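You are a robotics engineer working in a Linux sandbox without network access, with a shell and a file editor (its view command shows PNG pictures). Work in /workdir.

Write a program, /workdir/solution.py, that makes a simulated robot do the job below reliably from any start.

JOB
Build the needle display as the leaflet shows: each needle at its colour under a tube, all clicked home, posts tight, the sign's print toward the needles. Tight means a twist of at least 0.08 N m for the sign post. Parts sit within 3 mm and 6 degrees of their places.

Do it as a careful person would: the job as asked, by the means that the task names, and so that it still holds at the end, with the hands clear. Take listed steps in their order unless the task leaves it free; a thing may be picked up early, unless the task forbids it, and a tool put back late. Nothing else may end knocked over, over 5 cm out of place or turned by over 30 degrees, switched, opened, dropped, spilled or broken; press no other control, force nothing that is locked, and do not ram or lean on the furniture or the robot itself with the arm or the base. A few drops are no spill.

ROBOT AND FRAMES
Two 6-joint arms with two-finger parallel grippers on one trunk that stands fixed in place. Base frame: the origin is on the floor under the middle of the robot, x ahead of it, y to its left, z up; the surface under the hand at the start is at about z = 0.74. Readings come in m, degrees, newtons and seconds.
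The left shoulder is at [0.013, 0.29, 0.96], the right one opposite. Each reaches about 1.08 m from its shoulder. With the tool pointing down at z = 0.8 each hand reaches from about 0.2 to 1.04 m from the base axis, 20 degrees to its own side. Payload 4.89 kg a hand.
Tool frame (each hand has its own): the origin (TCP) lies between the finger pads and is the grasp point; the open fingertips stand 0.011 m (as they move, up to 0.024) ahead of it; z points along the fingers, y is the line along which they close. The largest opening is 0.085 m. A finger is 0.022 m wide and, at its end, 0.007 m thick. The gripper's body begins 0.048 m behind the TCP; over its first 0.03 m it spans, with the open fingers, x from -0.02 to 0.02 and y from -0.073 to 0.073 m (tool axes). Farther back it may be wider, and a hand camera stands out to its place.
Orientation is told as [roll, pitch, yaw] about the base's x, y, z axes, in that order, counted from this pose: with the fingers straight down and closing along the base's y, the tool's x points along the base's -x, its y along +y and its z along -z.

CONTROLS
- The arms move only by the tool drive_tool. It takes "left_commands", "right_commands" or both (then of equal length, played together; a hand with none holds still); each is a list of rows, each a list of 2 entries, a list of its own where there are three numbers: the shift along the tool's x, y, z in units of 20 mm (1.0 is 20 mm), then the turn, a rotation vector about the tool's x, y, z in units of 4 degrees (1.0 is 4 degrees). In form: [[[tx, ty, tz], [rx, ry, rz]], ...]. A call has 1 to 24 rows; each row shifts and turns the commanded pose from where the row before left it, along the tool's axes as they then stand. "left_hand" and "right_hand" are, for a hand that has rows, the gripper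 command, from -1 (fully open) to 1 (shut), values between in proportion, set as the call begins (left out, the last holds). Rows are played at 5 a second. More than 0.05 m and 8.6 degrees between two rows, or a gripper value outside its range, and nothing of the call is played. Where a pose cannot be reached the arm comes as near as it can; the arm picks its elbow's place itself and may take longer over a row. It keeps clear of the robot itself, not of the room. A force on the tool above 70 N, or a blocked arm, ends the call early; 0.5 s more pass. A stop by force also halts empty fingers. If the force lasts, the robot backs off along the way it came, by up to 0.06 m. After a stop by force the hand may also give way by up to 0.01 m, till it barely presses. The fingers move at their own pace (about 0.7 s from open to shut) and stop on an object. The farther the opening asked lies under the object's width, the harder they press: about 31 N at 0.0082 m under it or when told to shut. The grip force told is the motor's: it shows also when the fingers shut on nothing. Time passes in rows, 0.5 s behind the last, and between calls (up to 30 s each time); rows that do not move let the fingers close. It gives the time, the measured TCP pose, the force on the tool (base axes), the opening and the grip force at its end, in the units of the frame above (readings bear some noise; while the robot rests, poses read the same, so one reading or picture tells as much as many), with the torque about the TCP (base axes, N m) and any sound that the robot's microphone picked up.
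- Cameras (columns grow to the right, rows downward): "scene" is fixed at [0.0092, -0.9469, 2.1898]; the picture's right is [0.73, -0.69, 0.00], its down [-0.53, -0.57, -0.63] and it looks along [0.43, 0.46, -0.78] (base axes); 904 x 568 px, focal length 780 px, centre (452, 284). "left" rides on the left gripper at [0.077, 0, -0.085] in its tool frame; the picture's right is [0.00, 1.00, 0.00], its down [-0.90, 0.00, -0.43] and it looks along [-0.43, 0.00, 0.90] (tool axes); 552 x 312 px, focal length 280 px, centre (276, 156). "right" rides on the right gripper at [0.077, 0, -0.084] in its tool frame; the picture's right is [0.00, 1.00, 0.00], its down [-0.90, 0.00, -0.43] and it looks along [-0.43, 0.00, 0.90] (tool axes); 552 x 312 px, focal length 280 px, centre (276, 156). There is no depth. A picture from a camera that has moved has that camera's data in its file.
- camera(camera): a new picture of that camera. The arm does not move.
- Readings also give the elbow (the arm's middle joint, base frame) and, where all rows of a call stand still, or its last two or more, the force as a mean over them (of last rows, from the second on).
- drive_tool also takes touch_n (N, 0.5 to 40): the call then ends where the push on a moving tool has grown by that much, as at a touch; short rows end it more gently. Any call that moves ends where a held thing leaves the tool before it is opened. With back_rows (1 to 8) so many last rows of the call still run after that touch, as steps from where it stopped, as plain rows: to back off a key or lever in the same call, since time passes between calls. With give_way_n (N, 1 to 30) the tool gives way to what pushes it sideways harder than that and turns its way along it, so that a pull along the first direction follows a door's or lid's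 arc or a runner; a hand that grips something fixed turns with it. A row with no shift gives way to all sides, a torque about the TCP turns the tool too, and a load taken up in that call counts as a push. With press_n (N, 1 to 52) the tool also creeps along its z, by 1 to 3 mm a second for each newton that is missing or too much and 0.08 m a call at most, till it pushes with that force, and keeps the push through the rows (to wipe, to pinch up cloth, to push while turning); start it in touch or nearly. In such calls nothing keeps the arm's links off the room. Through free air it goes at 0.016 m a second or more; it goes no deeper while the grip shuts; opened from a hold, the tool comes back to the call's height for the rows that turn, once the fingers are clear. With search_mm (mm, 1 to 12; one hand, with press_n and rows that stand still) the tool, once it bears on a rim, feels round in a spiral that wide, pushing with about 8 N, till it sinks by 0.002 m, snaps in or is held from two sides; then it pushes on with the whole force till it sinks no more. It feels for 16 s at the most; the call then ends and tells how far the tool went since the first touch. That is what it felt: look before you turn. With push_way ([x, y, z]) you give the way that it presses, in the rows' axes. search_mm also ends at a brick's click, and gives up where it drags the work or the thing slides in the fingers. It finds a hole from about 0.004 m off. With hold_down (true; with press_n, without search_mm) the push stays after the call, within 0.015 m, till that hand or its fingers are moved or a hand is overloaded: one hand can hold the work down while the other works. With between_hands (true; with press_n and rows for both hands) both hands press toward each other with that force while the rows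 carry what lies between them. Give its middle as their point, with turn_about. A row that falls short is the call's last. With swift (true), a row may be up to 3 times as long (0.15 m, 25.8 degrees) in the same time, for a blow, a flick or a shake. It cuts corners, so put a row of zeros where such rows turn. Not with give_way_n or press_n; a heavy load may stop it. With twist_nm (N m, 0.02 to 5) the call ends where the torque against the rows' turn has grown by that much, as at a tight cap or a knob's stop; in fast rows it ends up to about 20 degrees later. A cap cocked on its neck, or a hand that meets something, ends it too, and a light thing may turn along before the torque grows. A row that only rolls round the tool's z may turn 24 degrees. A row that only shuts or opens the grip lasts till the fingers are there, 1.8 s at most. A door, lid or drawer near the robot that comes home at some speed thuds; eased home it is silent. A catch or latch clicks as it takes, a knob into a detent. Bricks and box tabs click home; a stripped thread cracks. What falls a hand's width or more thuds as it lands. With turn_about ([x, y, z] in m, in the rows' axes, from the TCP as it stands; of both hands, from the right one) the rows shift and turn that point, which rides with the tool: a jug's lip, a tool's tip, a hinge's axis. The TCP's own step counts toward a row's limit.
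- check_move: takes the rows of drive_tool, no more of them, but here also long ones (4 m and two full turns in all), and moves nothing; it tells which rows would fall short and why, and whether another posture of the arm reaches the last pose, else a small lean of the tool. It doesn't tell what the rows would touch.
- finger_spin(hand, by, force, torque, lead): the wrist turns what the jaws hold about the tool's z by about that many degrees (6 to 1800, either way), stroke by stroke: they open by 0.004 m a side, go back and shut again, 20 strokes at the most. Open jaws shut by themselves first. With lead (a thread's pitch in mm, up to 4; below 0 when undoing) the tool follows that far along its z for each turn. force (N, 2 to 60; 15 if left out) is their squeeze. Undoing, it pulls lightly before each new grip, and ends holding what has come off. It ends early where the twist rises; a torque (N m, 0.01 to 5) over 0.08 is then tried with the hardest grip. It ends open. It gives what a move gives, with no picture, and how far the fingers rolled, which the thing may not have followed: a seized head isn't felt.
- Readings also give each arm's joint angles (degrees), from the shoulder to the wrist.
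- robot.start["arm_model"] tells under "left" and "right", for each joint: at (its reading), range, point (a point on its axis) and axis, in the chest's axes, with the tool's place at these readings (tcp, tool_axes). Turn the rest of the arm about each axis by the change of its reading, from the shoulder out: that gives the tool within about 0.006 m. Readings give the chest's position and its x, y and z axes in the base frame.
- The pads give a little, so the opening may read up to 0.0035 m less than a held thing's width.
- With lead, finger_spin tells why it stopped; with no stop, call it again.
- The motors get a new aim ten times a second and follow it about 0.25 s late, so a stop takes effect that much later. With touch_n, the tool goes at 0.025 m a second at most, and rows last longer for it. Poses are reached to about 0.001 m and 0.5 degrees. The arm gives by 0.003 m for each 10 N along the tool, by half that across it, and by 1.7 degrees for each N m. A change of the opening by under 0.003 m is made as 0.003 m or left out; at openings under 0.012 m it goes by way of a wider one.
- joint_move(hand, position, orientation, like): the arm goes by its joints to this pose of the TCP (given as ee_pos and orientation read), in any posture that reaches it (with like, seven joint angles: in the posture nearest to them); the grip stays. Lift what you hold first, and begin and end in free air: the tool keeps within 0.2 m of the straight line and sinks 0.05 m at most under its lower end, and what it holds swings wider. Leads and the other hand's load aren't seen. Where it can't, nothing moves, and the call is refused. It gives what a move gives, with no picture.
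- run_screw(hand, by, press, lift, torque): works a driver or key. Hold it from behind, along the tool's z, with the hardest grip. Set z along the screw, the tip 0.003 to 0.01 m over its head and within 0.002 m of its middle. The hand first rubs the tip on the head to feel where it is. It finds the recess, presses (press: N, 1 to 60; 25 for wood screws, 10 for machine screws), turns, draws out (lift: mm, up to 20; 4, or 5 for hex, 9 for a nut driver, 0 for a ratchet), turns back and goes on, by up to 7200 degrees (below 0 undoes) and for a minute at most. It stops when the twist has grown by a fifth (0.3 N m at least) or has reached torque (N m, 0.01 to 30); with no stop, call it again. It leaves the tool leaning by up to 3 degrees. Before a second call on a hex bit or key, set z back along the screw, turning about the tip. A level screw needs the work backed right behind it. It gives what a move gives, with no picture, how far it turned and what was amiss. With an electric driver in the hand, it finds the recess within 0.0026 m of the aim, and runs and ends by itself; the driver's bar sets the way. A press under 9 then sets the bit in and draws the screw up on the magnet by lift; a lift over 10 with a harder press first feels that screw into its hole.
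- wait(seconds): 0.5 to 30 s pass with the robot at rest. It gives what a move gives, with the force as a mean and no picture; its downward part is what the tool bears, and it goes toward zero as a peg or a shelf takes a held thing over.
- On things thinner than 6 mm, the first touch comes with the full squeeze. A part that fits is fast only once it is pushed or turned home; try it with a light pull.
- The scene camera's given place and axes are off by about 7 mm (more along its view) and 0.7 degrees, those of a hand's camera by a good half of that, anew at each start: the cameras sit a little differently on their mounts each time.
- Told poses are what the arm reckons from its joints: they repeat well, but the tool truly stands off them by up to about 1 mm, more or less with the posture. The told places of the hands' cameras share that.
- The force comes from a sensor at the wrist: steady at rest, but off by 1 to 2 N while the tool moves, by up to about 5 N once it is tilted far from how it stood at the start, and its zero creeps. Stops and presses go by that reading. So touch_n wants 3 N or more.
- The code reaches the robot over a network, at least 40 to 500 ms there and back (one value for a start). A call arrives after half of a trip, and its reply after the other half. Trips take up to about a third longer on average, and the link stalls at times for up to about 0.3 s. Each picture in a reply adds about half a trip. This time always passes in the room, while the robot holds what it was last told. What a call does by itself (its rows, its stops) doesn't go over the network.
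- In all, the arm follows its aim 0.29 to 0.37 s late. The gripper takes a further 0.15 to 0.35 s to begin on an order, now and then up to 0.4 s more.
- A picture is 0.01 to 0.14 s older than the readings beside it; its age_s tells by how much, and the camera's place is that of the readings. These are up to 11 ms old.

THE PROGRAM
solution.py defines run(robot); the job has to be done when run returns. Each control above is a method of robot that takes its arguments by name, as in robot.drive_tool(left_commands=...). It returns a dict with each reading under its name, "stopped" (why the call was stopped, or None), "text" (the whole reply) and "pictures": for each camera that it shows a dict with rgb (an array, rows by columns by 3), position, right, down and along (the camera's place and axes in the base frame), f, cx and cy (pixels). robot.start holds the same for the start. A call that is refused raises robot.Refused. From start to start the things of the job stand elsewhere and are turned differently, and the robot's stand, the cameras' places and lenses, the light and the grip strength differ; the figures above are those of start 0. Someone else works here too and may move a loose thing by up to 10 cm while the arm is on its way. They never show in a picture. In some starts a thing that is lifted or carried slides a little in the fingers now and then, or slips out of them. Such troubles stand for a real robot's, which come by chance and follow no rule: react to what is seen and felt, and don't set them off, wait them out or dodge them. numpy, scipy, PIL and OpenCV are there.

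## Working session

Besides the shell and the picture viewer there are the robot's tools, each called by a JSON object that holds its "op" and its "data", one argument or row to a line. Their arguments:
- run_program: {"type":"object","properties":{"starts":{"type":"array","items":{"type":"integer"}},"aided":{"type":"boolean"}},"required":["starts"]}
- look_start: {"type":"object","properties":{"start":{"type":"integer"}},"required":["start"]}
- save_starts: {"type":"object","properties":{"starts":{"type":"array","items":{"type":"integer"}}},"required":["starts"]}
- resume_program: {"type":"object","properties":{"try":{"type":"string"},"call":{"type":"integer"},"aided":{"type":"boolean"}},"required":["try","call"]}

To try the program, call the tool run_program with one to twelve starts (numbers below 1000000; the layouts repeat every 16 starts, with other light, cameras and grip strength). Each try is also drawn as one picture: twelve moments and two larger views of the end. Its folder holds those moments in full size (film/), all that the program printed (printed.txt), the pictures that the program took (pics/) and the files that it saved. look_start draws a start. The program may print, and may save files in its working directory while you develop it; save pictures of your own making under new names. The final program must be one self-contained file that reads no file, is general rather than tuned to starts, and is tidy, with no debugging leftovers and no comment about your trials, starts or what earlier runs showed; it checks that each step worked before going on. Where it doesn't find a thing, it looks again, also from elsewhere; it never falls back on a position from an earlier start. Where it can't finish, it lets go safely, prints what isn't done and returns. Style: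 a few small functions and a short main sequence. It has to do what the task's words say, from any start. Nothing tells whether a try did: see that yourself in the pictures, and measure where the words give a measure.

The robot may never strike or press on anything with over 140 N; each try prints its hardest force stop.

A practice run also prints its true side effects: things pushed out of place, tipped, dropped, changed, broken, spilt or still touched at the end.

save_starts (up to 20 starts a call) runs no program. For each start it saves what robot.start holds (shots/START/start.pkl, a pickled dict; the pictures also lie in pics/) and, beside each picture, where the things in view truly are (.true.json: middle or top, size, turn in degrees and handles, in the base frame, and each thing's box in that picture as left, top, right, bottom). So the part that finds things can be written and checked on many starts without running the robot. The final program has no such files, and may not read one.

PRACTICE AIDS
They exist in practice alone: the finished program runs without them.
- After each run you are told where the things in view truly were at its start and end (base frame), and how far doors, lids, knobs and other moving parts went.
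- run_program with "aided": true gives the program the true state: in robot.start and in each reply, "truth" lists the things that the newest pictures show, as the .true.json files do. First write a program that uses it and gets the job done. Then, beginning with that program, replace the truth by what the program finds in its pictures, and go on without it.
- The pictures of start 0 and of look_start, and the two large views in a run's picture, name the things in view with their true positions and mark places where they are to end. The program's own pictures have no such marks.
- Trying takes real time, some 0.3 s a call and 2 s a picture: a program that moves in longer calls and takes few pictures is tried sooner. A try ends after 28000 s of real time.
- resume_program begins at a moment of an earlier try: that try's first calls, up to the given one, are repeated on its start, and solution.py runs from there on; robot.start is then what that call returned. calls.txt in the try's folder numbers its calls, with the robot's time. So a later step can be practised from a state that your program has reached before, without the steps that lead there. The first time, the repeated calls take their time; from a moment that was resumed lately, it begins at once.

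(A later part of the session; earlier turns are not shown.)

```bash
cd /workdir && cat src/f_find.py src/g_bench.py
```

```text
# ---------------------------------------------------------------- finding the things

CELL = 0.0025
GRID = np.stack([*np.mgrid[0.45:1.2:CELL, -0.8:0.8:CELL], np.full((300, 640), TABLE + 0.012)], -1)
AIMS = np.array([turn('yz', [90, yaw]) for yaw in range(0, 360, 5)])


def best_views(views, point, count=4):
    near = sorted((view for view in views if view.shows(point)), key=lambda view: np.linalg.norm(view.eye - point))
    return near[:count]


def foot_heights(kind):
    """The heights at which a needle, tube or post can stand: on the table, on the base and on its board."""
    return np.array([TABLE, BASE_TOP, TABLE + (0.005 if kind == 'post' else 0.012)])


def rest(rod):
    """Sets a rod that lies about level exactly onto the nearest surface; tells if it did."""
    heights = np.array([TABLE, TABLE + 0.012, BASE_TOP]) + rod.shape.radius
    misses = np.abs(heights - rod.anchor[2] + 0.001)
    level = abs(rod.pose[2, 2]) < 0.08 and misses.min() < 0.006
    if level:
        rod.pose = along([*rod.pose[:2, 3], heights[misses.argmin()]], rod.pose[:3, 2] * [1, 1, 0])
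    return level


def thread_first(post, views):
    """Turns a lying post end for end if its darker stub, which is the thread, is not at its foot."""
    stubs = post.anchor + np.outer([-1, 1], np.linspace(0.049, 0.056, 8))[..., None] * post.pose[:3, 2]
    votes = [max(0, 0.6 - abs(unit(view.eye - post.anchor) @ post.pose[:3, 2]))
             * np.diff(view.sample(view.tint[..., 2], stubs).mean(1)) for view in views]
    if np.nansum(votes) < 0:
        post.pose = along(2 * post.anchor - post.pose[:3, 3], -post.pose[:3, 2])


def slide(thing, views, axis, reach, slack):
    """Moves a thing along one of its axes to where it fits the views best."""
    poses = [thing.pose @ shift(step * np.eye(3)[axis]) for step in np.arange(-reach, reach + 1e-6, slack)]
    fits = scores(thing.shape, poses, views, slack)
    thing.pose, thing.score = poses[fits.argmax()], fits.max()


def fit_rod(rod, views):
    """Fits the pose of a needle, tube or post; one that stands keeps its height."""
    refine(rod, views, [0.002, 0.002, 0, 0, 0, 0] if rod.standing else [0.002] * 3 + [5] * 3)
    if rest(rod):
        refine(rod, views, [0.001, 0.001, 0, 0, 0, 1], 8)
    if rod.kind == 'post' and not rod.standing:
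        thread_first(rod, views)
    rod.pose = along(rod.pose[:3, 3], rod.pose[:3, 2])
    return rod


def guesses_at(kind, spot, views):
    """The likeliest ways for a needle, tube or post to stand or lie with its anchor near a spot."""
    shape, views = Thing(kind, AIMS[0]).shape, best_views(views, spot, 3)
    guesses = [along([*spot[:2], height], UP) for height in foot_heights(kind)
               if abs(height + shape.anchor - spot[2]) < shape.half_length + 0.006]
    if spot[2] < TABLE + 0.055:
        aims = shift(spot) @ AIMS @ shift(-shape.anchor * UP)
        fits = scores(shape, aims, views, 0.004)
        peaks = np.flatnonzero(fits == ndimage.maximum_filter(fits, 9, mode='wrap'))
        guesses += list(aims[peaks[np.argsort(-fits[peaks])[:2]]])
    rods = [Thing(kind, pose) for pose in guesses]
    for rod in rods:
        slide(rod, views, 2, 0 if rod.standing else shape.half_length, 0.003)
    return rods


def guesses_on(kind, board, views):
    """The likeliest places for a needle, tube or post to stand on a board."""
    shape, views, rods = SHAPES[kind], best_views(views, board.anchor), []
    feet = GRID[board.distance(GRID - 0.006 * UP) < -0.005] * [1, 1, 0] + foot_heights(kind)[-1] * UP
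    alike = sum(np.nan_to_num(view.sample(view.likeness(shape.paint), feet + shape.anchor * UP)) for view in views)
    poses = np.array([shift(foot) for foot in feet[np.argsort(-alike)[:200]]])
    for fit, pose in sorted(zip(scores(shape, poses, views, 0.003), poses), key=lambda guess: -guess[0]):
        if all(np.linalg.norm(rod.pose - pose) > 0.02 for rod in rods):
            rods.append(Thing(kind, pose, score=fit))
    return rods


def right_colour(rod, views):
    tints = [[view.sample(view.tint[..., k], rod.anchor[None])[0] for k in range(2)]
             for view in best_views(views, rod.anchor)]
    tint = np.median(tints or [[0, 0]], 0)
    return rod.kind == min(COLOURS + ['red', 'board'], key=lambda name: np.linalg.norm(tint - PAINTS[name][:2]))


def aimed_anew(rod, views):
    """A level rod with its anchor in the same place, that points where the views suggest."""
    aims = shift(rod.anchor) @ AIMS @ shift(-rod.shape.anchor * UP)
    return fit_rod(Thing(rod.kind, aims[scores(rod.shape, aims, views, 0.002).argmax()]), views)


def plausible(rod, others):
    """Whether a rod rests on something, and runs into nothing."""
    others = [thing for thing in others if thing.kind != 'leaflet']
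    spine = apply(rod.pose, np.linspace(0.01, rod.shape.length - 0.005, 12)[:, None] * UP)
    return (min(gap_to(others, rod.outline).min(), rod.outline[:, 2].min() - TABLE) < 0.005
            and gap_to([thing for thing in others if thing.kind != 'studs'], spine).min() > 0.25 * rod.shape.radius)


def rank(rod):
    """Sorts the likeliest first; few false finds stand upright."""
    return -rod.score * (1.5 if rod.standing and rod.kind != 'tube' else 1)


def find_rods(views, kind, count, others):
    """Up to so many things of a kind that the views show, and that don't run into the others."""
    shape, found = Thing(kind, AIMS[0]).shape, []
    places = spots(views, shape.paint, shape.radius, [thing for thing in others if thing.kind in ('leaflet', 'sign')])
    places = places[gap_to([thing for thing in others if thing.kind != 'studs'], places) > 0.003]
    guesses = [rod for spot in places[:2 * count + 8] for rod in guesses_at(kind, spot, views)]
    guesses += [rod for board in others if board.kind == 'board' for rod in guesses_on(kind, board, views)]
    rods = [fit_rod(rod, best_views(views, rod.anchor))
            for rod in sorted(guesses, key=rank)[:3 * count + 4] if rod.clarity > 0.33]
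    if kind in COLOURS:
        rods = [rod for rod in rods if right_colour(rod, views)]
        rods += [aimed_anew(rod, best_views(views, rod.anchor)) for rod in rods if not rod.standing]
    for rod in sorted(rods, key=rank):
        if rod.clarity > 1 and plausible(rod, others + found):
            found.append(rod)
    return found[:count]


def find_on_seats(views, kind, seats):
    """Parts of a kind that stand loose on these seats."""
    rods = [Thing(kind, seat) for seat in seats]
    for rod in rods:
        slide(rod, best_views(views, rod.anchor), 2, 0 if kind == 'post' else 0.008, 0.001)
    return [rod for rod in rods if rod.clarity > 0.5 and fit_rod(rod, best_views(views, rod.anchor)).clarity > 1]


def from_above(views):
    """The mean tint that the views show at each place of the table; nan where fewer than two show it."""
    total, count = np.zeros(GRID.shape), np.zeros(GRID.shape)
    for view in views:
        near = np.linalg.norm(GRID - view.eye, axis=-1) < 0.55
        tint = np.stack([view.sample(view.tint[..., k], GRID[near]) for k in range(3)], -1)
        total[near] += np.nan_to_num(tint)
        count[near] += np.isfinite(tint)
    return total / np.where(count < 2, np.nan, count)


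def patches(plan, paint, least_area):
    """The places that make up each large patch of a paint in the view from above."""
    labels, count = ndimage.label(ndimage.binary_opening(paint_map(plan, paint) > 0.4))
    found = [GRID[labels == k + 1] for k in range(count)]
    return [np.float32(places[:, :2]) for places in found if len(places) * CELL ** 2 > least_area]


def find_boards(plan, views):
    """The racks, with their studs, and the small board that holds the posts."""
    boards = []
    for places in patches(plan, 'board', 0.003):
        middle, size, angle = cv2.minAreaRect(places)
        pose = shift(*middle, TABLE) @ turn('z', angle + 90 * (size[0] < size[1]))
        board = Thing('board', pose, SHAPES['rack' if min(size) > 0.075 else 'post board'])
        nearest = best_views(views, board.anchor)
        slide(board, nearest, 0, 0.04, 0.004)
        if refine(board, nearest, [0.002, 0.002, 0, 0, 0, 1]) > LEAST_SCORE['board']:
            boards += [board, Thing('studs', board.pose)] if board.shape is SHAPES['rack'] else [board]
    return boards


def fit_sign(sign, views):
    for scale in (1, 0.5, 0.2):
        refine(sign, views, scale * np.array([0.003, 0.003, 0, 0, 0, 0.8]))
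        slide(sign, views, 1, scale * 0.05, scale * 0.002)
    front, back = np.nan_to_num([print_share(sign, side, views) for side in (-1, 1)], nan=0.45)
    if back > front:
        sign.pose = sign.pose @ turn('z', 180)
    return sign


def find_sign(plan, views):
    """The sign, upright or on its side, as a list of one or none."""
    found = []
    for places in patches(plan, 'red', 0.003):
        dx, dy, x, y = cv2.fitLine(places, cv2.DIST_L1, 0, 1e-5, 1e-4)[:, 0]
        middle = shift(x, y, TABLE) @ turn('z', np.degrees(np.arctan2(-dx, dy)))
        for stance in (np.eye(4), shift(-0.017, 0, 0.01) @ turn('y', 90)):
            found.append(fit_sign(Thing('sign', middle @ stance), best_views(views, middle[:3, 3], 6)))
    return [sign for sign in sorted(found, key=lambda sign: -sign.score)[:1] if sign.clarity > 1]


def print_share(sign, side, views):
    """The share of a face of the sign that is not red; nan if no view faces it."""
    points = apply(sign.pose, [[0.01 * side, y, z] for y in np.arange(-0.12, 0.12, 0.002) for z in (0.014, 0.017, 0.02)])
    facing = [view for view in views if side * unit(view.eye - sign.anchor) @ sign.pose[:3, 0] > 0.25]
    values = np.concatenate([[np.nan]] + [view.sample(view.likeness('red'), points) for view in facing])
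    return np.mean(values[np.isfinite(values)] < 0.35) if np.isfinite(values).sum() > 150 else np.nan


def find_leaflet(plan):
    """The leaflet, from its lower edge: the longest straight step from grey to white."""
    paper, best = (plan[..., 2] + 3 * plan[..., 0]).clip(-0.1), (0,)
    paper = np.float32(np.where(plan[..., 2] > -0.3, paper, np.nan))
    for yaw in range(-40, 41):
        matrix = cv2.getRotationMatrix2D((320, 220), -yaw, 1)
        turned = cv2.warpAffine(paper, matrix, paper.shape[::-1], borderValue=np.nan)
        step = np.nan_to_num(np.roll(turned, -3, 0) - np.roll(turned, 3, 0)).clip(-0.2, 0.2)
        edge = cv2.blur(step, (int(0.42 / CELL), 1), borderType=cv2.BORDER_CONSTANT)
        row, column = np.unravel_index(edge.argmax(), edge.shape)
        best = max(best, (edge.max(), yaw, *cv2.invertAffineTransform(matrix) @ [column, row, 1]))
    _, yaw, column, row = best
    foot = shift(*GRID[0, 0, :2] + CELL * np.array([row, column]), TABLE) @ turn('z', yaw)
    return Thing('leaflet', foot @ turn('y', 18) @ shift(0.02, 0, 0))


# ---------------------------------------------------------------- moving among the things

PARK = shift(0.42, -0.62, 1.05) @ DOWN      # of the right arm
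DETOURS = sorted(itertools.product((0, 3, 6, 10, 15, 22), (0, 15, 35)), key=sum)


class Bench:
    """The two arms and what is known about the things on the table."""

    def __init__(self, robot):
        self.arms = [Arm(robot, 'left'), Arm(robot, 'right')]
        self.base = None
        self.bare = None            # the places where the table is seen to be bare
        self.fixtures, self.pegs, self.loose = [], [], []
        self.tried = []             # the tool poses of the grasps so far
        self.fitted, self.tight = {}, set()     # the seats that are filled, and the posts that are screwed in

    def things(self, but=None):
        parts = [('base', shift(0.036, 0, 0)), *(('collar', seat) for seat in COLLARS.values()), *self.fitted.values()]
        built = [] if self.base is None else [Thing(kind, self.base @ seat) for kind, seat in parts]
        among_studs = not but or but.kind == 'tube' and not but.standing
        return [thing for thing in built + self.fixtures + self.pegs + self.loose
                if thing is not but and (among_studs or thing.kind != 'studs')]

    def lacking(self, names=SEATS):
        return [name for name in names if name not in self.fitted]

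    def doubt(self, tool):
        """What speaks against a grasp that was tried before."""
        return 0.003 * sum(np.linalg.norm(tool[:3, 3] - tried[:3, 3]) < 0.006
                           and np.abs(np.diag(tool.T @ tried)[:3]).min() > 0.965 for tried in self.tried)

    def other(self, arm):
        return self.arms[arm is self.arms[0]]

    def arms_for(self, point):
        """Both arms, the nearer one first."""
        return self.arms if point[1] > 0 else self.arms[::-1]


def room(arm, postures, opening, things, held=None):
    """The least gap between the things and an arm, with what it holds, over these postures."""
    if any(angles is None for angles in postures):
        return -np.inf
    hand, spheres = hand_spheres(opening), []
    if held:
        hand = np.vstack([hand, np.pad(apply(held.pose, held.shape.points), [(0, 0), (0, 1)])])
    for tool, links in map(arm.skeleton, postures):
        links = np.vstack([np.linspace(*links[:2], 6), links[2:]])
        spheres += [np.c_[apply(tool, hand[:, :3]), hand[:, 3]], np.c_[links, np.full(len(links), 0.062)]]
    spheres = np.concatenate(spheres)
    return (np.minimum(spheres[:, 2] - TABLE, gap_to(things, spheres[:, :3])) - spheres[:, 3]).min()


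def route(arm, goal, opening, things):
    """Tool poses that lead to a goal by the joints, with the arm raised and folded as far as the things ask."""
    start, end = arm.angles, arm.joints(goal, 5)
    need = room(arm, [start, end], opening, things, arm.held)
    for lift, fold in DETOURS if end is not None else []:
        detour = np.array([0, -lift - fold / 2, fold, fold / 2 - lift, 0, 0])
        count = int(((np.abs(end - start) + 3 * np.abs(detour)) / [2.5, 2.5, 4, 6, 6, 6]).max()) + 2
        t = np.linspace(0, np.pi, count + 1)[1:, None]
        way = (start + (end - start) * (1 - np.cos(t)) / 2 + detour * np.sin(t)).clip(JOINT_LOW - 5, JOINT_HIGH + 5)
        if room(arm, way, opening, things, arm.held) > min(0.02, need - 0.2 * abs(need)):
            poses = [arm.skeleton(angles)[0] for angles in way]
            return [pose for a, b in zip([arm.pose] + poses, poses) for pose in line(a, b, 0.042, 7.5)]
    return None


def go(bench, arm, goal, opening=None):
    """Takes an arm through free air to a pose; tells if there was a way."""
    way = route(arm, goal, max(arm.opening, opening or 0), bench.things())
    if way and arm.drive(way, opening):
        raise Trouble('the arm was stopped on its way')
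    return bool(way)


def park(bench, arm):
    place = arm.mirror @ PARK @ arm.mirror
    if not near(arm.pose, place, 0.03, 10) and not go(bench, arm, place):
        raise Trouble('the %s arm finds no way back' % arm.side)


def travel(bench, arm, goal, opening=None):
    park(bench, bench.other(arm))
    if not go(bench, arm, goal, opening):
        raise Trouble('the %s arm finds no free way' % arm.side)


def gaze(point, distance, heading, lean):
    """The tool pose from which the hand's camera sees a point clear of the fingers."""
    ray = apply(turn('y', -18), distance * UP)
    return shift(point) @ turn('yz', [-lean, heading]) @ DOWN @ shift(-ray - [0.077, 0, -0.085])


def look_at(bench, arm, point, distance, heading=0, lean=5):
    """A view of a point from about this distance, heading and lean, or from as near to them as the arm gets."""
    park(bench, bench.other(arm))
    changes = itertools.product((0, 0.04, 0.08, 0.14), (0, 20, -20, 45, -45, 90, -90), (0, 10, 20, 30, -15))
    for farther, aside, flatter in sorted(changes, key=lambda c: 400 * c[0] + abs(c[1]) + abs(c[2])):
        pose = gaze(point, distance + farther, heading + aside, lean + flatter)
        if room(arm, [arm.joints(pose)], arm.opening, bench.things(), arm.held) > 0.025 and go(bench, arm, pose):
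            return arm.look()
    raise Trouble('there is no way to look at a place')


# ---------------------------------------------------------------- looking round

def sweep(bench, arm, heading):
    """Views of an arm's half of the table, with the camera turned to this heading."""
    arm.grip(FULL_OPENING)
    side, ahead = 1 if arm.side == 'left' else -1, np.cos(np.radians(heading))
    rows = [(0.64, 5, 1), (0.78, 5, -1), (0.92, 20, 1)]
    return [look_at(bench, arm, [x + 0.04 * (1 - ahead), side * y, TABLE], 0.31, side * heading, lean * ahead)
            for x, lean, order in rows for y in (0.48, 0.26, 0.04)[::order]]


def best_base(views):
    view, labels = max(((view, find_labels(view)) for view in views), key=lambda sighting: len(sighting[1]))
    if len(labels) < 3:
        raise Trouble('the labels on the base are not in view')
    return rough_base(view, labels)


def learn_camera(bench, arm, views):
    """Finds out how the hand's camera sits, from these views and more of the base's labels."""
    point = apply(best_base(views), [0, 0.06 if arm.side == 'left' else -0.06, 0])
    views += [look_at(bench, arm, point, 0.22, heading, lean) for heading, lean in ((-90, 0), (0, 25), (90, 0))]
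    arm.camera_error = calibrate(views)[0]
    for view in views:
        view.correct(arm.camera_error)


def blank(views, outlines):
    """Takes what is accounted for out of the views, so that it isn't taken for something else."""
    for view, outline in itertools.product(views, outlines):
        view.hide(outline, 3)


def find_parts(bench, views, plan, kind):
    """The loose parts of a kind, on the table or standing on their seats."""
    seats = [bench.base @ SEATS[name][1] for name in bench.lacking() if SEATS[name][0] == kind]
    if not seats:
        return []
    if kind == 'sign':
        return find_sign(plan, views)
    found = find_on_seats(views, kind, seats)
    found += find_rods(views, kind, len(seats), bench.things() + found)
    if kind == 'post':
        found = [post for post in found if post.standing]
        blank(views, [post.outline for post in found])
        found += find_rods(views, kind, len(seats), bench.things() + found)
    return sorted(found, key=rank)[:len(seats)]


def survey(bench, headings):
    """Looks over the whole table and finds all things on it anew."""
    views = []
    for arm in bench.arms[::-1]:
        seen = [view for heading in headings for view in sweep(bench, arm, heading)]
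        if not arm.camera_error.any():
            learn_camera(bench, arm, seen)
        views += seen
    plan = from_above(views)
    bench.base, bench.bare = best_base(views), (np.abs(plan) < [0.08, 0.08, 0.35]).all(-1)
    blank(views, [apply(bench.base, LABEL_STRIP)]
          + [Thing(kind, bench.base @ seat).outline for kind, seat in bench.fitted.values()])
    bench.fixtures, bench.loose = (bench.fixtures[:1] or [find_leaflet(plan)]) + find_boards(plan, views), []
    for kind in ['sign', 'tube', 'post'] + COLOURS[::-1]:
        bench.loose += find_parts(bench, views, plan, kind)
```

```bash
cd /workdir && cat src/h_pick.py src/i_job.py
```

```text
# ---------------------------------------------------------------- planning a move

ROOMY, TIGHT = 0.008, -0.002
WIDE, NARROW = 0.009, 0.006     # the play with which the fingers come down on a part, and leave it
EASY_POSTURE = np.array([0, 30, 75, 105, 90, 0])

# How a part is handled: the height of the fingertips on it when it stands and when it lies, the height
# from which the hand comes straight down, and the heights and widths at which it can be held just to shift it.
Handling = collections.namedtuple('Handling', 'standing lying rise holds')
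HANDLING = {'tube': Handling(0.053, 0.042, 0.075, [(0.033, 0.022), (0.012, 0.022), (0.054, 0.022)]),
            'post': Handling(0.08, 0.08, 0.055, [(0.057, 0.016), (0.025, 0.016), (0.09, 0.016)]),
            'sign': Handling(0.02, None, 0.035, []),
            **dict.fromkeys(COLOURS, Handling(0.008, 0.0155, 0.06, [(0.013, 0.012), (0.006, 0.012), (0.046, 0.0028)]))}

# A grasp is the tool's pose in the part's frame; the goal is where the action is to leave the part.
Grasp = collections.namedtuple('Grasp', 'pose width')
Plan = collections.namedtuple('Plan', 'merit action arm part grasp goal')


def best(options):
    return max(options, key=lambda option: option[0], default=(-np.inf, None))


def grasp_on(width, height, lean, depth, corner=0, flip=0):
    """A grasp with the fingertips' middle, or a corner, at this height and that deep beyond a part's axis."""
    return Grasp(shift(depth, 0, height) @ turn('y', -lean) @ DOWN
                 @ shift(0.011 * corner, 0, -tip_reach(width)) @ turn('z', flip), width)


def spun(grasp, angle):
    return grasp._replace(pose=turn('z', angle) @ grasp.pose)


def seating_grasps(part):
    """The grasps from which a part can go straight to its seat."""
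    handling, radius = HANDLING[part.kind], part.shape.radius
    width = 2 * radius
    if part.kind == 'sign':
        return [spun(grasp_on(width, handling.standing, lean, 0.005, 0, flip), side) for side in (90, -90)
                for lean, flip in ((10, 0), (25, 0), (10, 180), (25, 180), (35, 180), (45, 180)) if part.standing]
    if part.standing:
        return [grasp_on(width, handling.standing, lean, 0.003) for lean in (15, 25, 35, 45)]
    return [grasp_on(width, handling.lying, lean, radius - 0.0024, 1) for lean in (45, 38, 52)]


def carrying_grasps(part):
    """The grasps from above by which a lying part can be laid down elsewhere, each with how insecure it is."""
    radius = HANDLING[part.kind].holds[0][1] / 2
    bites = [(radius - 0.003, 0), (0.004, 0), (0.0035, 20), (0.0035, -20), (0.0016, 10), (0.0016, -10)]
    for (height, width), (lean, corner), (depth, roll), flip in itertools.product(
            HANDLING[part.kind].holds, ((90, 0), (90, 0.7), (90, -0.7), (65, 1), (115, -1)), bites, (0, 180)):
        yield spun(grasp_on(width, height, lean, depth, corner, flip), roll), (depth < 0.002) + (width < 0.005)
    if part.kind != 'post':
        length = part.shape.length
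        for side, flip in itertools.product((0, 0.6, -0.6), (90, -90)):
            ends = grasp_on(length, length / 2, 90, min(0.005, radius - 0.0025))
            yield Grasp(ends.pose @ turn('z', flip) @ shift(0.011 * side, 0, 0), length), 2 * (part.kind != 'tube')


def access(arm, part_pose, kind, grasp, play, things):
    """How good a grasp is to come straight down to: the room on the way, less a little for an awkward posture."""
    pose, opening = part_pose @ grasp.pose, grasp.width + play
    angles = arm.joints(pose)
    gap = room(arm, [angles], opening, things)
    if gap < TIGHT:
        return -np.inf
    way = [arm.joints(backed(pose, z)) for z in np.linspace(0.006, HANDLING[kind].rise + 0.004, 5)]
    gap = min(ROOMY, gap + 0.006 * (gap > 0.0005), room(arm, way, opening, things))
    return gap - 6e-6 * np.abs(angles - EASY_POSTURE).sum() if gap > TIGHT else -np.inf


def direct_plans(bench, arm, parts, seat):
    """The ways for an arm to take one of these parts straight to the seat."""
    seat, goals = bench.base @ seat, {}
    for part in parts:
        things = bench.things(part)
        for k, grasp in enumerate(seating_grasps(part)):
            merit, angle = best((access(arm, part.pose, part.kind, spun(grasp, angle), WIDE, things), angle)
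                                for angle in (part.spins if part.standing else [0]))
            if merit == -np.inf:
                continue
            if (part.standing, k) not in goals:
                goals[part.standing, k] = best((access(arm, seat, part.kind, spun(grasp, end), NARROW, things), end)
                                               for end in part.spins)
            goal_merit, end = goals[part.standing, k]
            yield Plan(np.dot(sorted([merit, goal_merit]), [0.9, 0.1]), insert, arm, part, spun(grasp, angle),
                       inverse(bench.base) @ seat @ turn('z', end - angle))


def inland(area, points):
    """How deep these points lie within an area of the table."""
    cells = (points - GRID[0, 0])[..., :2] / CELL
    return ndimage.map_coordinates(ndimage.distance_transform_edt(area) * CELL, np.moveaxis(cells, -1, 0), order=0)


def resting_places(bench, arm, kind, standing):
    """Poses on bare table in which a part has room all round, and can be taken from to its seat."""
    bare, things, shape = ndimage.binary_closing(bench.bare, iterations=2), bench.things(), SHAPES[kind]
    table, points = ndimage.binary_fill_holes(bare), GRID[::8, ::8].reshape(-1, 3)
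    points = points[inland(bare, points) > 0.035]
    cost = (np.linalg.norm(apply(arm.mirror, points) - [0.74, -0.25, TABLE], axis=1)
            - 12 * np.minimum(gap_to(things, points), 0.075) - 12 * np.minimum(inland(table, points), 0.08))
    stance = np.eye(4) if standing else shift(-shape.length / 2, 0, shape.radius) @ turn('y', 90)
    poses = np.array([shift(x, y, TABLE) @ turn('z', yaw) @ stance
                      for x, y, _ in points[np.argsort(cost)[:24:4]] for yaw in range(0, 360, 30)])
    outlines = np.array([apply(pose, shape.points) for pose in poses])
    free = (gap_to(things, outlines).min(1) > 0.008) & (inland(table, outlines).min(1) > 0.015)
    return [pose for pose in poses[free]
            if access(arm, pose, kind, seating_grasps(Thing(kind, pose))[0], WIDE, things) > 0.005][:24]


def detour_plans(bench, arm, parts, _):
    """The ways for an arm to lay one of these parts down where it is easier to take."""
    lying = [part for part in parts if not part.standing and part.kind != 'sign']
    ways = [(access(arm, part.pose, part.kind, grasp, WIDE, things) - 0.001 * risk
             - bench.doubt(part.pose @ grasp.pose), part, grasp)
            for part in lying for things in [bench.things(part)] for grasp, risk in carrying_grasps(part)]
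    ways = sorted((way for way in ways if way[0] > -np.inf), key=lambda way: -way[0])[:6]
    places = resting_places(bench, arm, lying[0].kind, False) if ways else []
    for merit, part, grasp in ways:
        goal_merit, goal = best((access(arm, pose, part.kind, grasp, NARROW, bench.things(part)), pose)
                                for pose in places)
        yield Plan(min(merit, goal_merit) - 0.003, lay_down, arm, part, grasp, goal)


def elbow_room(part, pose, things):
    """The gap that the fingers would find on both sides of a lying part at the best of its holds."""
    fingers = np.array([[[-0.002, side * (width / 2 + 0.011), height + z] for side in (1, -1) for z in (-0.01, 0.01)]
                        for height, width in HANDLING[part.kind].holds])
    return min(0.008, max(gap_to(things, apply(pose, points)).min() for points in fingers))


def drag_plans(bench, arm, parts, _):
    """The ways for the shut fingers to drag one of these parts clear of what it lies against."""
    for part in parts:
        things, holds = bench.things(part), HANDLING[part.kind].holds
        if part.standing or not holds:
            continue
        spine = np.linspace(0, part.shape.length, 12)[:, None] * UP
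        now, snug = elbow_room(part, part.pose, things), gap_to(things, apply(part.pose, spine)).min()
        pulls = [np.array([0, across, ahead]) for across in (0, 0.005, -0.005) for ahead in (0, 0.02, -0.02, 0.04, -0.04)]
        gain, pull = best((elbow_room(part, part.pose @ shift(pull), things) - now - 0.01 * np.linalg.norm(pull), pull)
                          for pull in pulls if all(gap_to(things, apply(part.pose, spine + t * pull)).min()
                                                   > min(snug, 0.006) - 0.0015 for t in (0.25, 0.5, 0.75, 1)))
        height, width = holds[0]
        for lean, corner, flip, side in itertools.product((90, 70, 110), (0,), (0, 90, 180, 270), (0, 0.007, -0.007)):
            if gain < 0.001 or lean != 90 and flip % 180 or side and not flip % 180:
                continue
            touch = grasp_on(0, height - 0.003, lean, -width / 2, np.sign(90 - lean), flip)
            touch = touch._replace(pose=shift(0, side, 0) @ touch.pose)
            merit = min(access(arm, part.pose @ shift(t * pull), part.kind, touch, 0, things) for t in (0, 1))
            yield Plan(min(merit - 0.002, 0.1 * merit - 0.002), drag, arm, part, touch, part.pose @ shift(pull))


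def choose(bench, names):
    """The best next move towards filling one of these seats, and that seat's name."""
    firsts = {SEATS[name][0]: name for name in names[::-1]}
    options = []
    for families in ((direct_plans, detour_plans), (drag_plans,)):
        for name in sorted(firsts.values(), key=names.index):
            kind, seat = SEATS[name]
            parts = [part for part in bench.loose if part.kind == kind]
            for arm, family in itertools.product(bench.arms_for(parts[0].anchor) if parts else [], families):
                options += [(plan.merit - bench.doubt(plan.part.pose @ plan.grasp.pose), plan, name)
                            for plan in family(bench, arm, parts, seat) if plan.merit > -np.inf]
                if best(options)[0] > 0.002:
                    return best(options)[1:]
    if not options:
        raise Trouble('no part for the %s is to be seen, or to be got at' % names[0])
    return best(options)[1:]


# ---------------------------------------------------------------- picking up and putting down

def feel_to(arm, pose, force=4):
    """Moves slowly until something is touched; gives the distance that was left."""
    for _ in range(2):
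        if not arm.move(pose, 0.005, touch_n=force) or apart(arm.pose, pose)[0] < 0.014:
            break
    return apart(arm.pose, pose)[0]


def find_base(bench, arm, seat):
    """Measures the base's place anew from the labels by a seat."""
    for distance, heading in ((0.2, 0), (0.3, 30), (0.36, -30)):
        point = apply(bench.base, [0.01, np.clip(seat[1, 3], -0.09, 0.09), 0])
        view = look_at(bench, arm, point, distance, heading, 10)
        labels = find_labels(view)
        if len(labels) > 3:
            bench.base = rough_base(view, labels)
            return
    raise Trouble('the base is not where it was')


def look_closely(bench, plan):
    """Fits the part's pose to a view from the side and to one from over the grasp; tells if the plan still holds."""
    arm, part, before, tool = plan.arm, plan.part, plan.part.pose, plan.part.pose @ plan.grasp.pose
    across = (tool if part.standing else part.pose)[:3, 1]
    heading = (np.degrees(np.arctan2(across[1], across[0])) + 90) % 180 - 90
    middle = apply(part.pose, part.shape.length / 2 * UP)
    views = [look_at(bench, arm, middle, 0.28 if part.kind == 'sign' else 0.2, heading, 20)]
    travel(bench, arm, backed(tool, HANDLING[part.kind].rise), plan.grasp.width + WIDE)
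    views.append(arm.look())
    (fit_sign if part.kind == 'sign' else fit_rod)(part, views)
    if part.clarity < 0.65:
        raise Trouble('a part is not where it was')
    return near(before, part.pose, 0.006, 8)


def reach_down(bench, arm, tool, rise):
    """Lowers the fingers straight down to a pose, feeling for anything in their way."""
    bench.tried.append(tool)
    arm.settle(backed(tool, rise))
    if feel_to(arm, tool) > 0.003:
        raise Trouble('the fingers met something on their way down')


def pick_up(bench, plan):
    arm, part = plan.arm, plan.part
    tool, rise = part.pose @ plan.grasp.pose, HANDLING[part.kind].rise
    reach_down(bench, arm, tool, rise)
    held = Thing(part.kind, inverse(arm.pose) @ part.pose)
    held.pose[1, 3] = inverse(plan.grasp.pose)[1, 3]
    arm.grip(0)
    if abs(arm.opening - plan.grasp.width) > 0.004:
        raise Trouble('the fingers did not get hold of a part')
    arm.held, arm.source = held, part.pose
    bench.loose.remove(part)
    if part.kind in COLOURS and part.standing:
        bench.pegs.append(Thing('peg', part.pose))
    arm.drive([raised(tool, z) for z in (0.003, 0.008, 0.016, 0.03, rise)])


def let_go(arm):
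    """Opens the fingers a little and leaves upwards."""
    rise = HANDLING[arm.held.kind].rise
    arm.held = None
    arm.grip(arm.opening + NARROW)
    arm.move(backed(arm.pose, rise), 0.015)


def set_down(bench, arm, goal):
    tool, kind = goal @ inverse(arm.held.pose), arm.held.kind
    travel(bench, arm, raised(tool, HANDLING[kind].rise))
    arm.settle(raised(tool, HANDLING[kind].rise))
    feel_to(arm, raised(tool, -0.008), 3)
    bench.loose.append(Thing(kind, goal))
    let_go(arm)


def lay_down(bench, plan, _):
    pick_up(bench, plan)
    set_down(bench, plan.arm, plan.goal)


def put_aside(bench, arm):
    """Sets what an arm holds down on bare table, upright or lying as the part and the grasp allow."""
    part, grasp, things = arm.held, Grasp(inverse(arm.held.pose), arm.opening), bench.things()
    for standing in (False,) if part.kind == 'post' else (True, False):
        for pose, angle in itertools.product(resting_places(bench, arm, part.kind, standing), part.spins):
            if access(arm, raised(pose, 0.008), part.kind, spun(grasp, angle), NARROW, things) > 0.002:
                return set_down(bench, arm, pose @ turn('z', angle))
    set_down(bench, arm, arm.source)


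def drag(bench, plan, _):
    """Bears lightly on a lying part with the shut fingers and pulls it along."""
    arm, part = plan.arm, plan.part
    tool, rise = part.pose @ plan.grasp.pose, HANDLING[part.kind].rise
    pull = (plan.goal - part.pose)[:3, 3]
    rolled = part.pose[:3, 1] * (pull @ part.pose[:3, 1])
    arm.grip(0)
    reach_down(bench, arm, raised(tool, 0.004), rise)
    arm.move(raised(tool, -0.006), 0.001, touch_n=3)
    pressed = raised(arm.pose, -0.002)
    arm.drive([pressed] + line(pressed, shift((pull + 0.8 * rolled) * [1, 1, 0]) @ pressed, 0.003))
    arm.move(raised(arm.pose, rise), 0.015)
    survey(bench, [0])


# ---------------------------------------------------------------- seating

def search(arm, force, width):
    """Bears the held part down lightly and feels round for the way in; tells if it sank."""
    return arm.drive([arm.pose] * 3, press_n=force, search_mm=width, push_way=list(arm.pose[:3, :3].T @ -UP))


def height_over(arm, tool):
    return arm.pose[2, 3] - tool[2, 3]


def click_home(arm, tool):
    """Pushes a needle or a tube into its seat, where the tool has this pose; tells if it clicked."""
    unloaded, arm.clicked = arm.force, False
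    feel_to(arm, raised(tool, -0.006))
    for force, width in ((20, 0), (20, 3), (22, 0), (24, 5), (26, 0))[int(height_over(arm, tool) > 0.0035):]:
        if arm.clicked or height_over(arm, tool) > 0.024:
            break
        if width:
            search(arm, force, width)
        else:
            arm.move(raised(arm.pose, -0.006 - YIELD * force), 0.0015, touch_n=force)
        arm.relax(unloaded)
    return arm.clicked


def find_hole(arm, tool):
    """Touches the base beside a hole with the post, then dips it in ever farther round; tells if it went in."""
    unloaded, beside = arm.force, shift(0.008, 0, 0) @ tool
    arm.settle(raised(beside, 0.03))
    top = feel_to(arm, raised(beside, -0.008)) - 0.008
    for k in range(36):
        spot = shift(apply(turn('z', 137.5 * k), [0.0008 * np.sqrt(k), 0, top])) @ tool
        arm.move(raised(arm.pose, 0.004))
        arm.settle(raised(spot, 0.004))
        feel_to(arm, raised(spot, -0.011))
        if height_over(arm, spot) < -0.003:
            arm.relax(unloaded)
            return True
    return False


def slip_on(arm, tool):
    """Lowers the sign onto the posts' pins; tells if it went all the way."""
    unloaded = arm.force
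    sank = feel_to(arm, raised(tool, -0.006)) < 0.0085
    for width in (3, 5, 7):
        if not sank and height_over(arm, tool) < 0.024:
            sank = search(arm, 10, width)
            arm.relax(unloaded)
            sank &= height_over(arm, tool) < 0.0025
    return sank


def hover(bench, arm, goal):
    """Carries the held part to right over its seat; gives the tool's pose for it to be home."""
    tool = bench.base @ goal @ inverse(arm.held.pose)
    travel(bench, arm, raised(tool, HANDLING[arm.held.kind].rise))
    arm.settle(raised(tool, HANDLING[arm.held.kind].rise))
    return tool


def insert(bench, plan, name):
    """Picks a part up and puts it into the seat of this name."""
    arm, kind = plan.arm, plan.part.kind
    pick_up(bench, plan)
    tool, view = hover(bench, arm, plan.goal), arm.look()
    if not labels_in_place(view, label_candidates(view), bench.base, 0.005):
        find_base(bench, arm, plan.goal)
        tool = hover(bench, arm, plan.goal)
    if not {'post': find_hole, 'sign': slip_on}.get(kind, click_home)(arm, tool):
        arm.move(raised(tool, HANDLING[kind].rise), 0.005)
        raise Trouble('the %s did not go into its seat' % name)
    bench.fitted[name] = SEATS[name]
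    let_go(arm)


def fill(bench, names):
    """Fills these seats, shifting parts first where they lie awkwardly."""
    for _ in range(5 * len(names) + 3):
        if not bench.lacking(names):
            return
        plan, name = choose(bench, bench.lacking(names))
        if plan.action is insert:
            find_base(bench, plan.arm, plan.goal)
        if look_closely(bench, plan):
            plan.action(bench, plan, name)
    raise Trouble('the parts do not stay where they are seen')


# ---------------------------------------------------------------- tightening

PITCH, TWIST, POST_WIDTH = 0.001, 0.15, 0.016


def stroke(post, lean, start, sweep):
    """The tool poses of one clockwise stroke on a post."""
    grasp = grasp_on(POST_WIDTH, 0.08, lean, 0.01 * np.sin(np.radians(lean)))
    return [post @ shift(0, 0, -PITCH * angle / 360) @ spun(grasp, start - angle).pose
            for angle in range(0, sweep + 1, 8)]


def best_stroke(bench, arm, post):
    """The most upright and longest stroke that the arm has reach and room for."""
    things = [thing for thing in bench.things() if not near(thing.pose, post, 0.001, 1)]
    for lean, sweep, start in itertools.product((0, 10, 20, 30), (192, 120), range(-180, 180, 15)):
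        way = stroke(post, lean, start, sweep)
        postures = [arm.joints(pose) for pose in way + [raised(way[0], HANDLING['post'].rise)]]
        if room(arm, postures, POST_WIDTH + WIDE, things) > 0.004 and np.abs(np.diff(postures[:-1], axis=0)).max() < 20:
            return way
    raise Trouble('there is no room to turn a post')


def tighten(bench, name):
    """Screws a post in, stroke by stroke, until it resists from the start of a stroke too."""
    seat, rise = SEATS[name][1], HANDLING['post'].rise
    arm = bench.arms_for(apply(bench.base, seat[:3, 3]))[0]
    find_base(bench, arm, seat)
    way, resisted = best_stroke(bench, arm, bench.base @ seat), False
    travel(bench, arm, raised(way[0], rise), POST_WIDTH + WIDE)
    reach_down(bench, arm, way[0], rise)
    for _ in range(24):
        arm.grip(0)
        if abs(arm.opening - POST_WIDTH) > 0.003:
            del bench.fitted[name]
            raise Trouble('the %s is not in its hole' % name)
        resisted, resisted_before = arm.drive(way[1:], twist_nm=TWIST), resisted
        reached = np.argmin([apart(arm.pose, pose)[1] for pose in way])
        drift = (arm.pose - way[reached])[:3, 3] * [0.5, 0.5, 0]
        way = [shift(drift) @ pose for pose in way]
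        arm.grip(POST_WIDTH + WIDE)
        if resisted and resisted_before and reached < 5:
            bench.tight.add(name)
            arm.move(raised(arm.pose, rise), 0.015)
            return
        arm.drive(way[reached:0:-2] + way[:1], swift=True)
    raise Trouble('the %s does not get tight' % name)


# ---------------------------------------------------------------- the job

STAGES = [list(SEATS)[:7], list(SEATS)[7:14], ['left post'], ['right post'], ['sign']]
SURVEY_HEADINGS = [[0], [0], [0, -150], [35], [-35, 150], [0], [20, -120]]      # by the setbacks in a row


def inspect(bench):
    """Looks the display over; a seat that turns out to be empty counts as not filled."""
    arm = max(bench.arms, key=lambda arm: arm.pose[0, 3])
    views = [look_at(bench, arm, apply(bench.base, [0.02, 0, 0.04]), 0.3, heading, 35) for heading in (-15, 15)]
    bench.base = best_base(views)
    shown = {name: Thing(kind, bench.base @ seat) for name, (kind, seat) in bench.fitted.items()
             if kind != 'post' and kind + ' tube' not in bench.fitted}
    for name, part in shown.items():
        if scores(part.shape, [part.pose], views, 0.002)[0] < 0.2 or name == 'sign' and print_share(part, -1, views) < 0.25:
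            del bench.fitted[name]
    if bench.lacking(shown):
        raise Trouble('not in place: ' + ', '.join(bench.lacking(shown)))


def build(bench):
    """Does what is left of the leaflet's steps, and takes the hands away."""
    for names in STAGES:
        fill(bench, names)
        if not names[0].endswith('post'):
            inspect(bench)
        elif names[0] not in bench.tight:
            tighten(bench, names[0])
    for arm in bench.arms:
        park(bench, arm)


def free_hand(bench, arm):
    """Leaves a hand empty and well above the table."""
    if not arm.held:
        arm.grip(arm.opening + NARROW)
    arm.move(raised(arm.pose, max(0, TABLE + 0.16 - arm.pose[2, 3])), 0.015)
    if arm.held:
        put_aside(bench, arm)


def worked(robot, step, *arguments):
    try:
        step(*arguments)
    except (Trouble, robot.Refused) as trouble:
        print('Setback: %s.' % trouble)
        return False
    return True


def run(robot):
    bench, setbacks, most = Bench(robot), 0, 0
    while setbacks < len(SURVEY_HEADINGS):
        if worked(robot, survey, bench, SURVEY_HEADINGS[setbacks]) and worked(robot, build, bench):
            return
        for arm in bench.arms:
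            worked(robot, free_hand, bench, arm)
        setbacks = 1 if len(bench.fitted) > most else setbacks + 1
        most = max(most, len(bench.fitted))
    loose_posts = [name + ' tight' for name in ('left post', 'right post') if name not in bench.tight]
    print('Not done:', ', '.join(bench.lacking() + loose_posts) or 'the last check')
```

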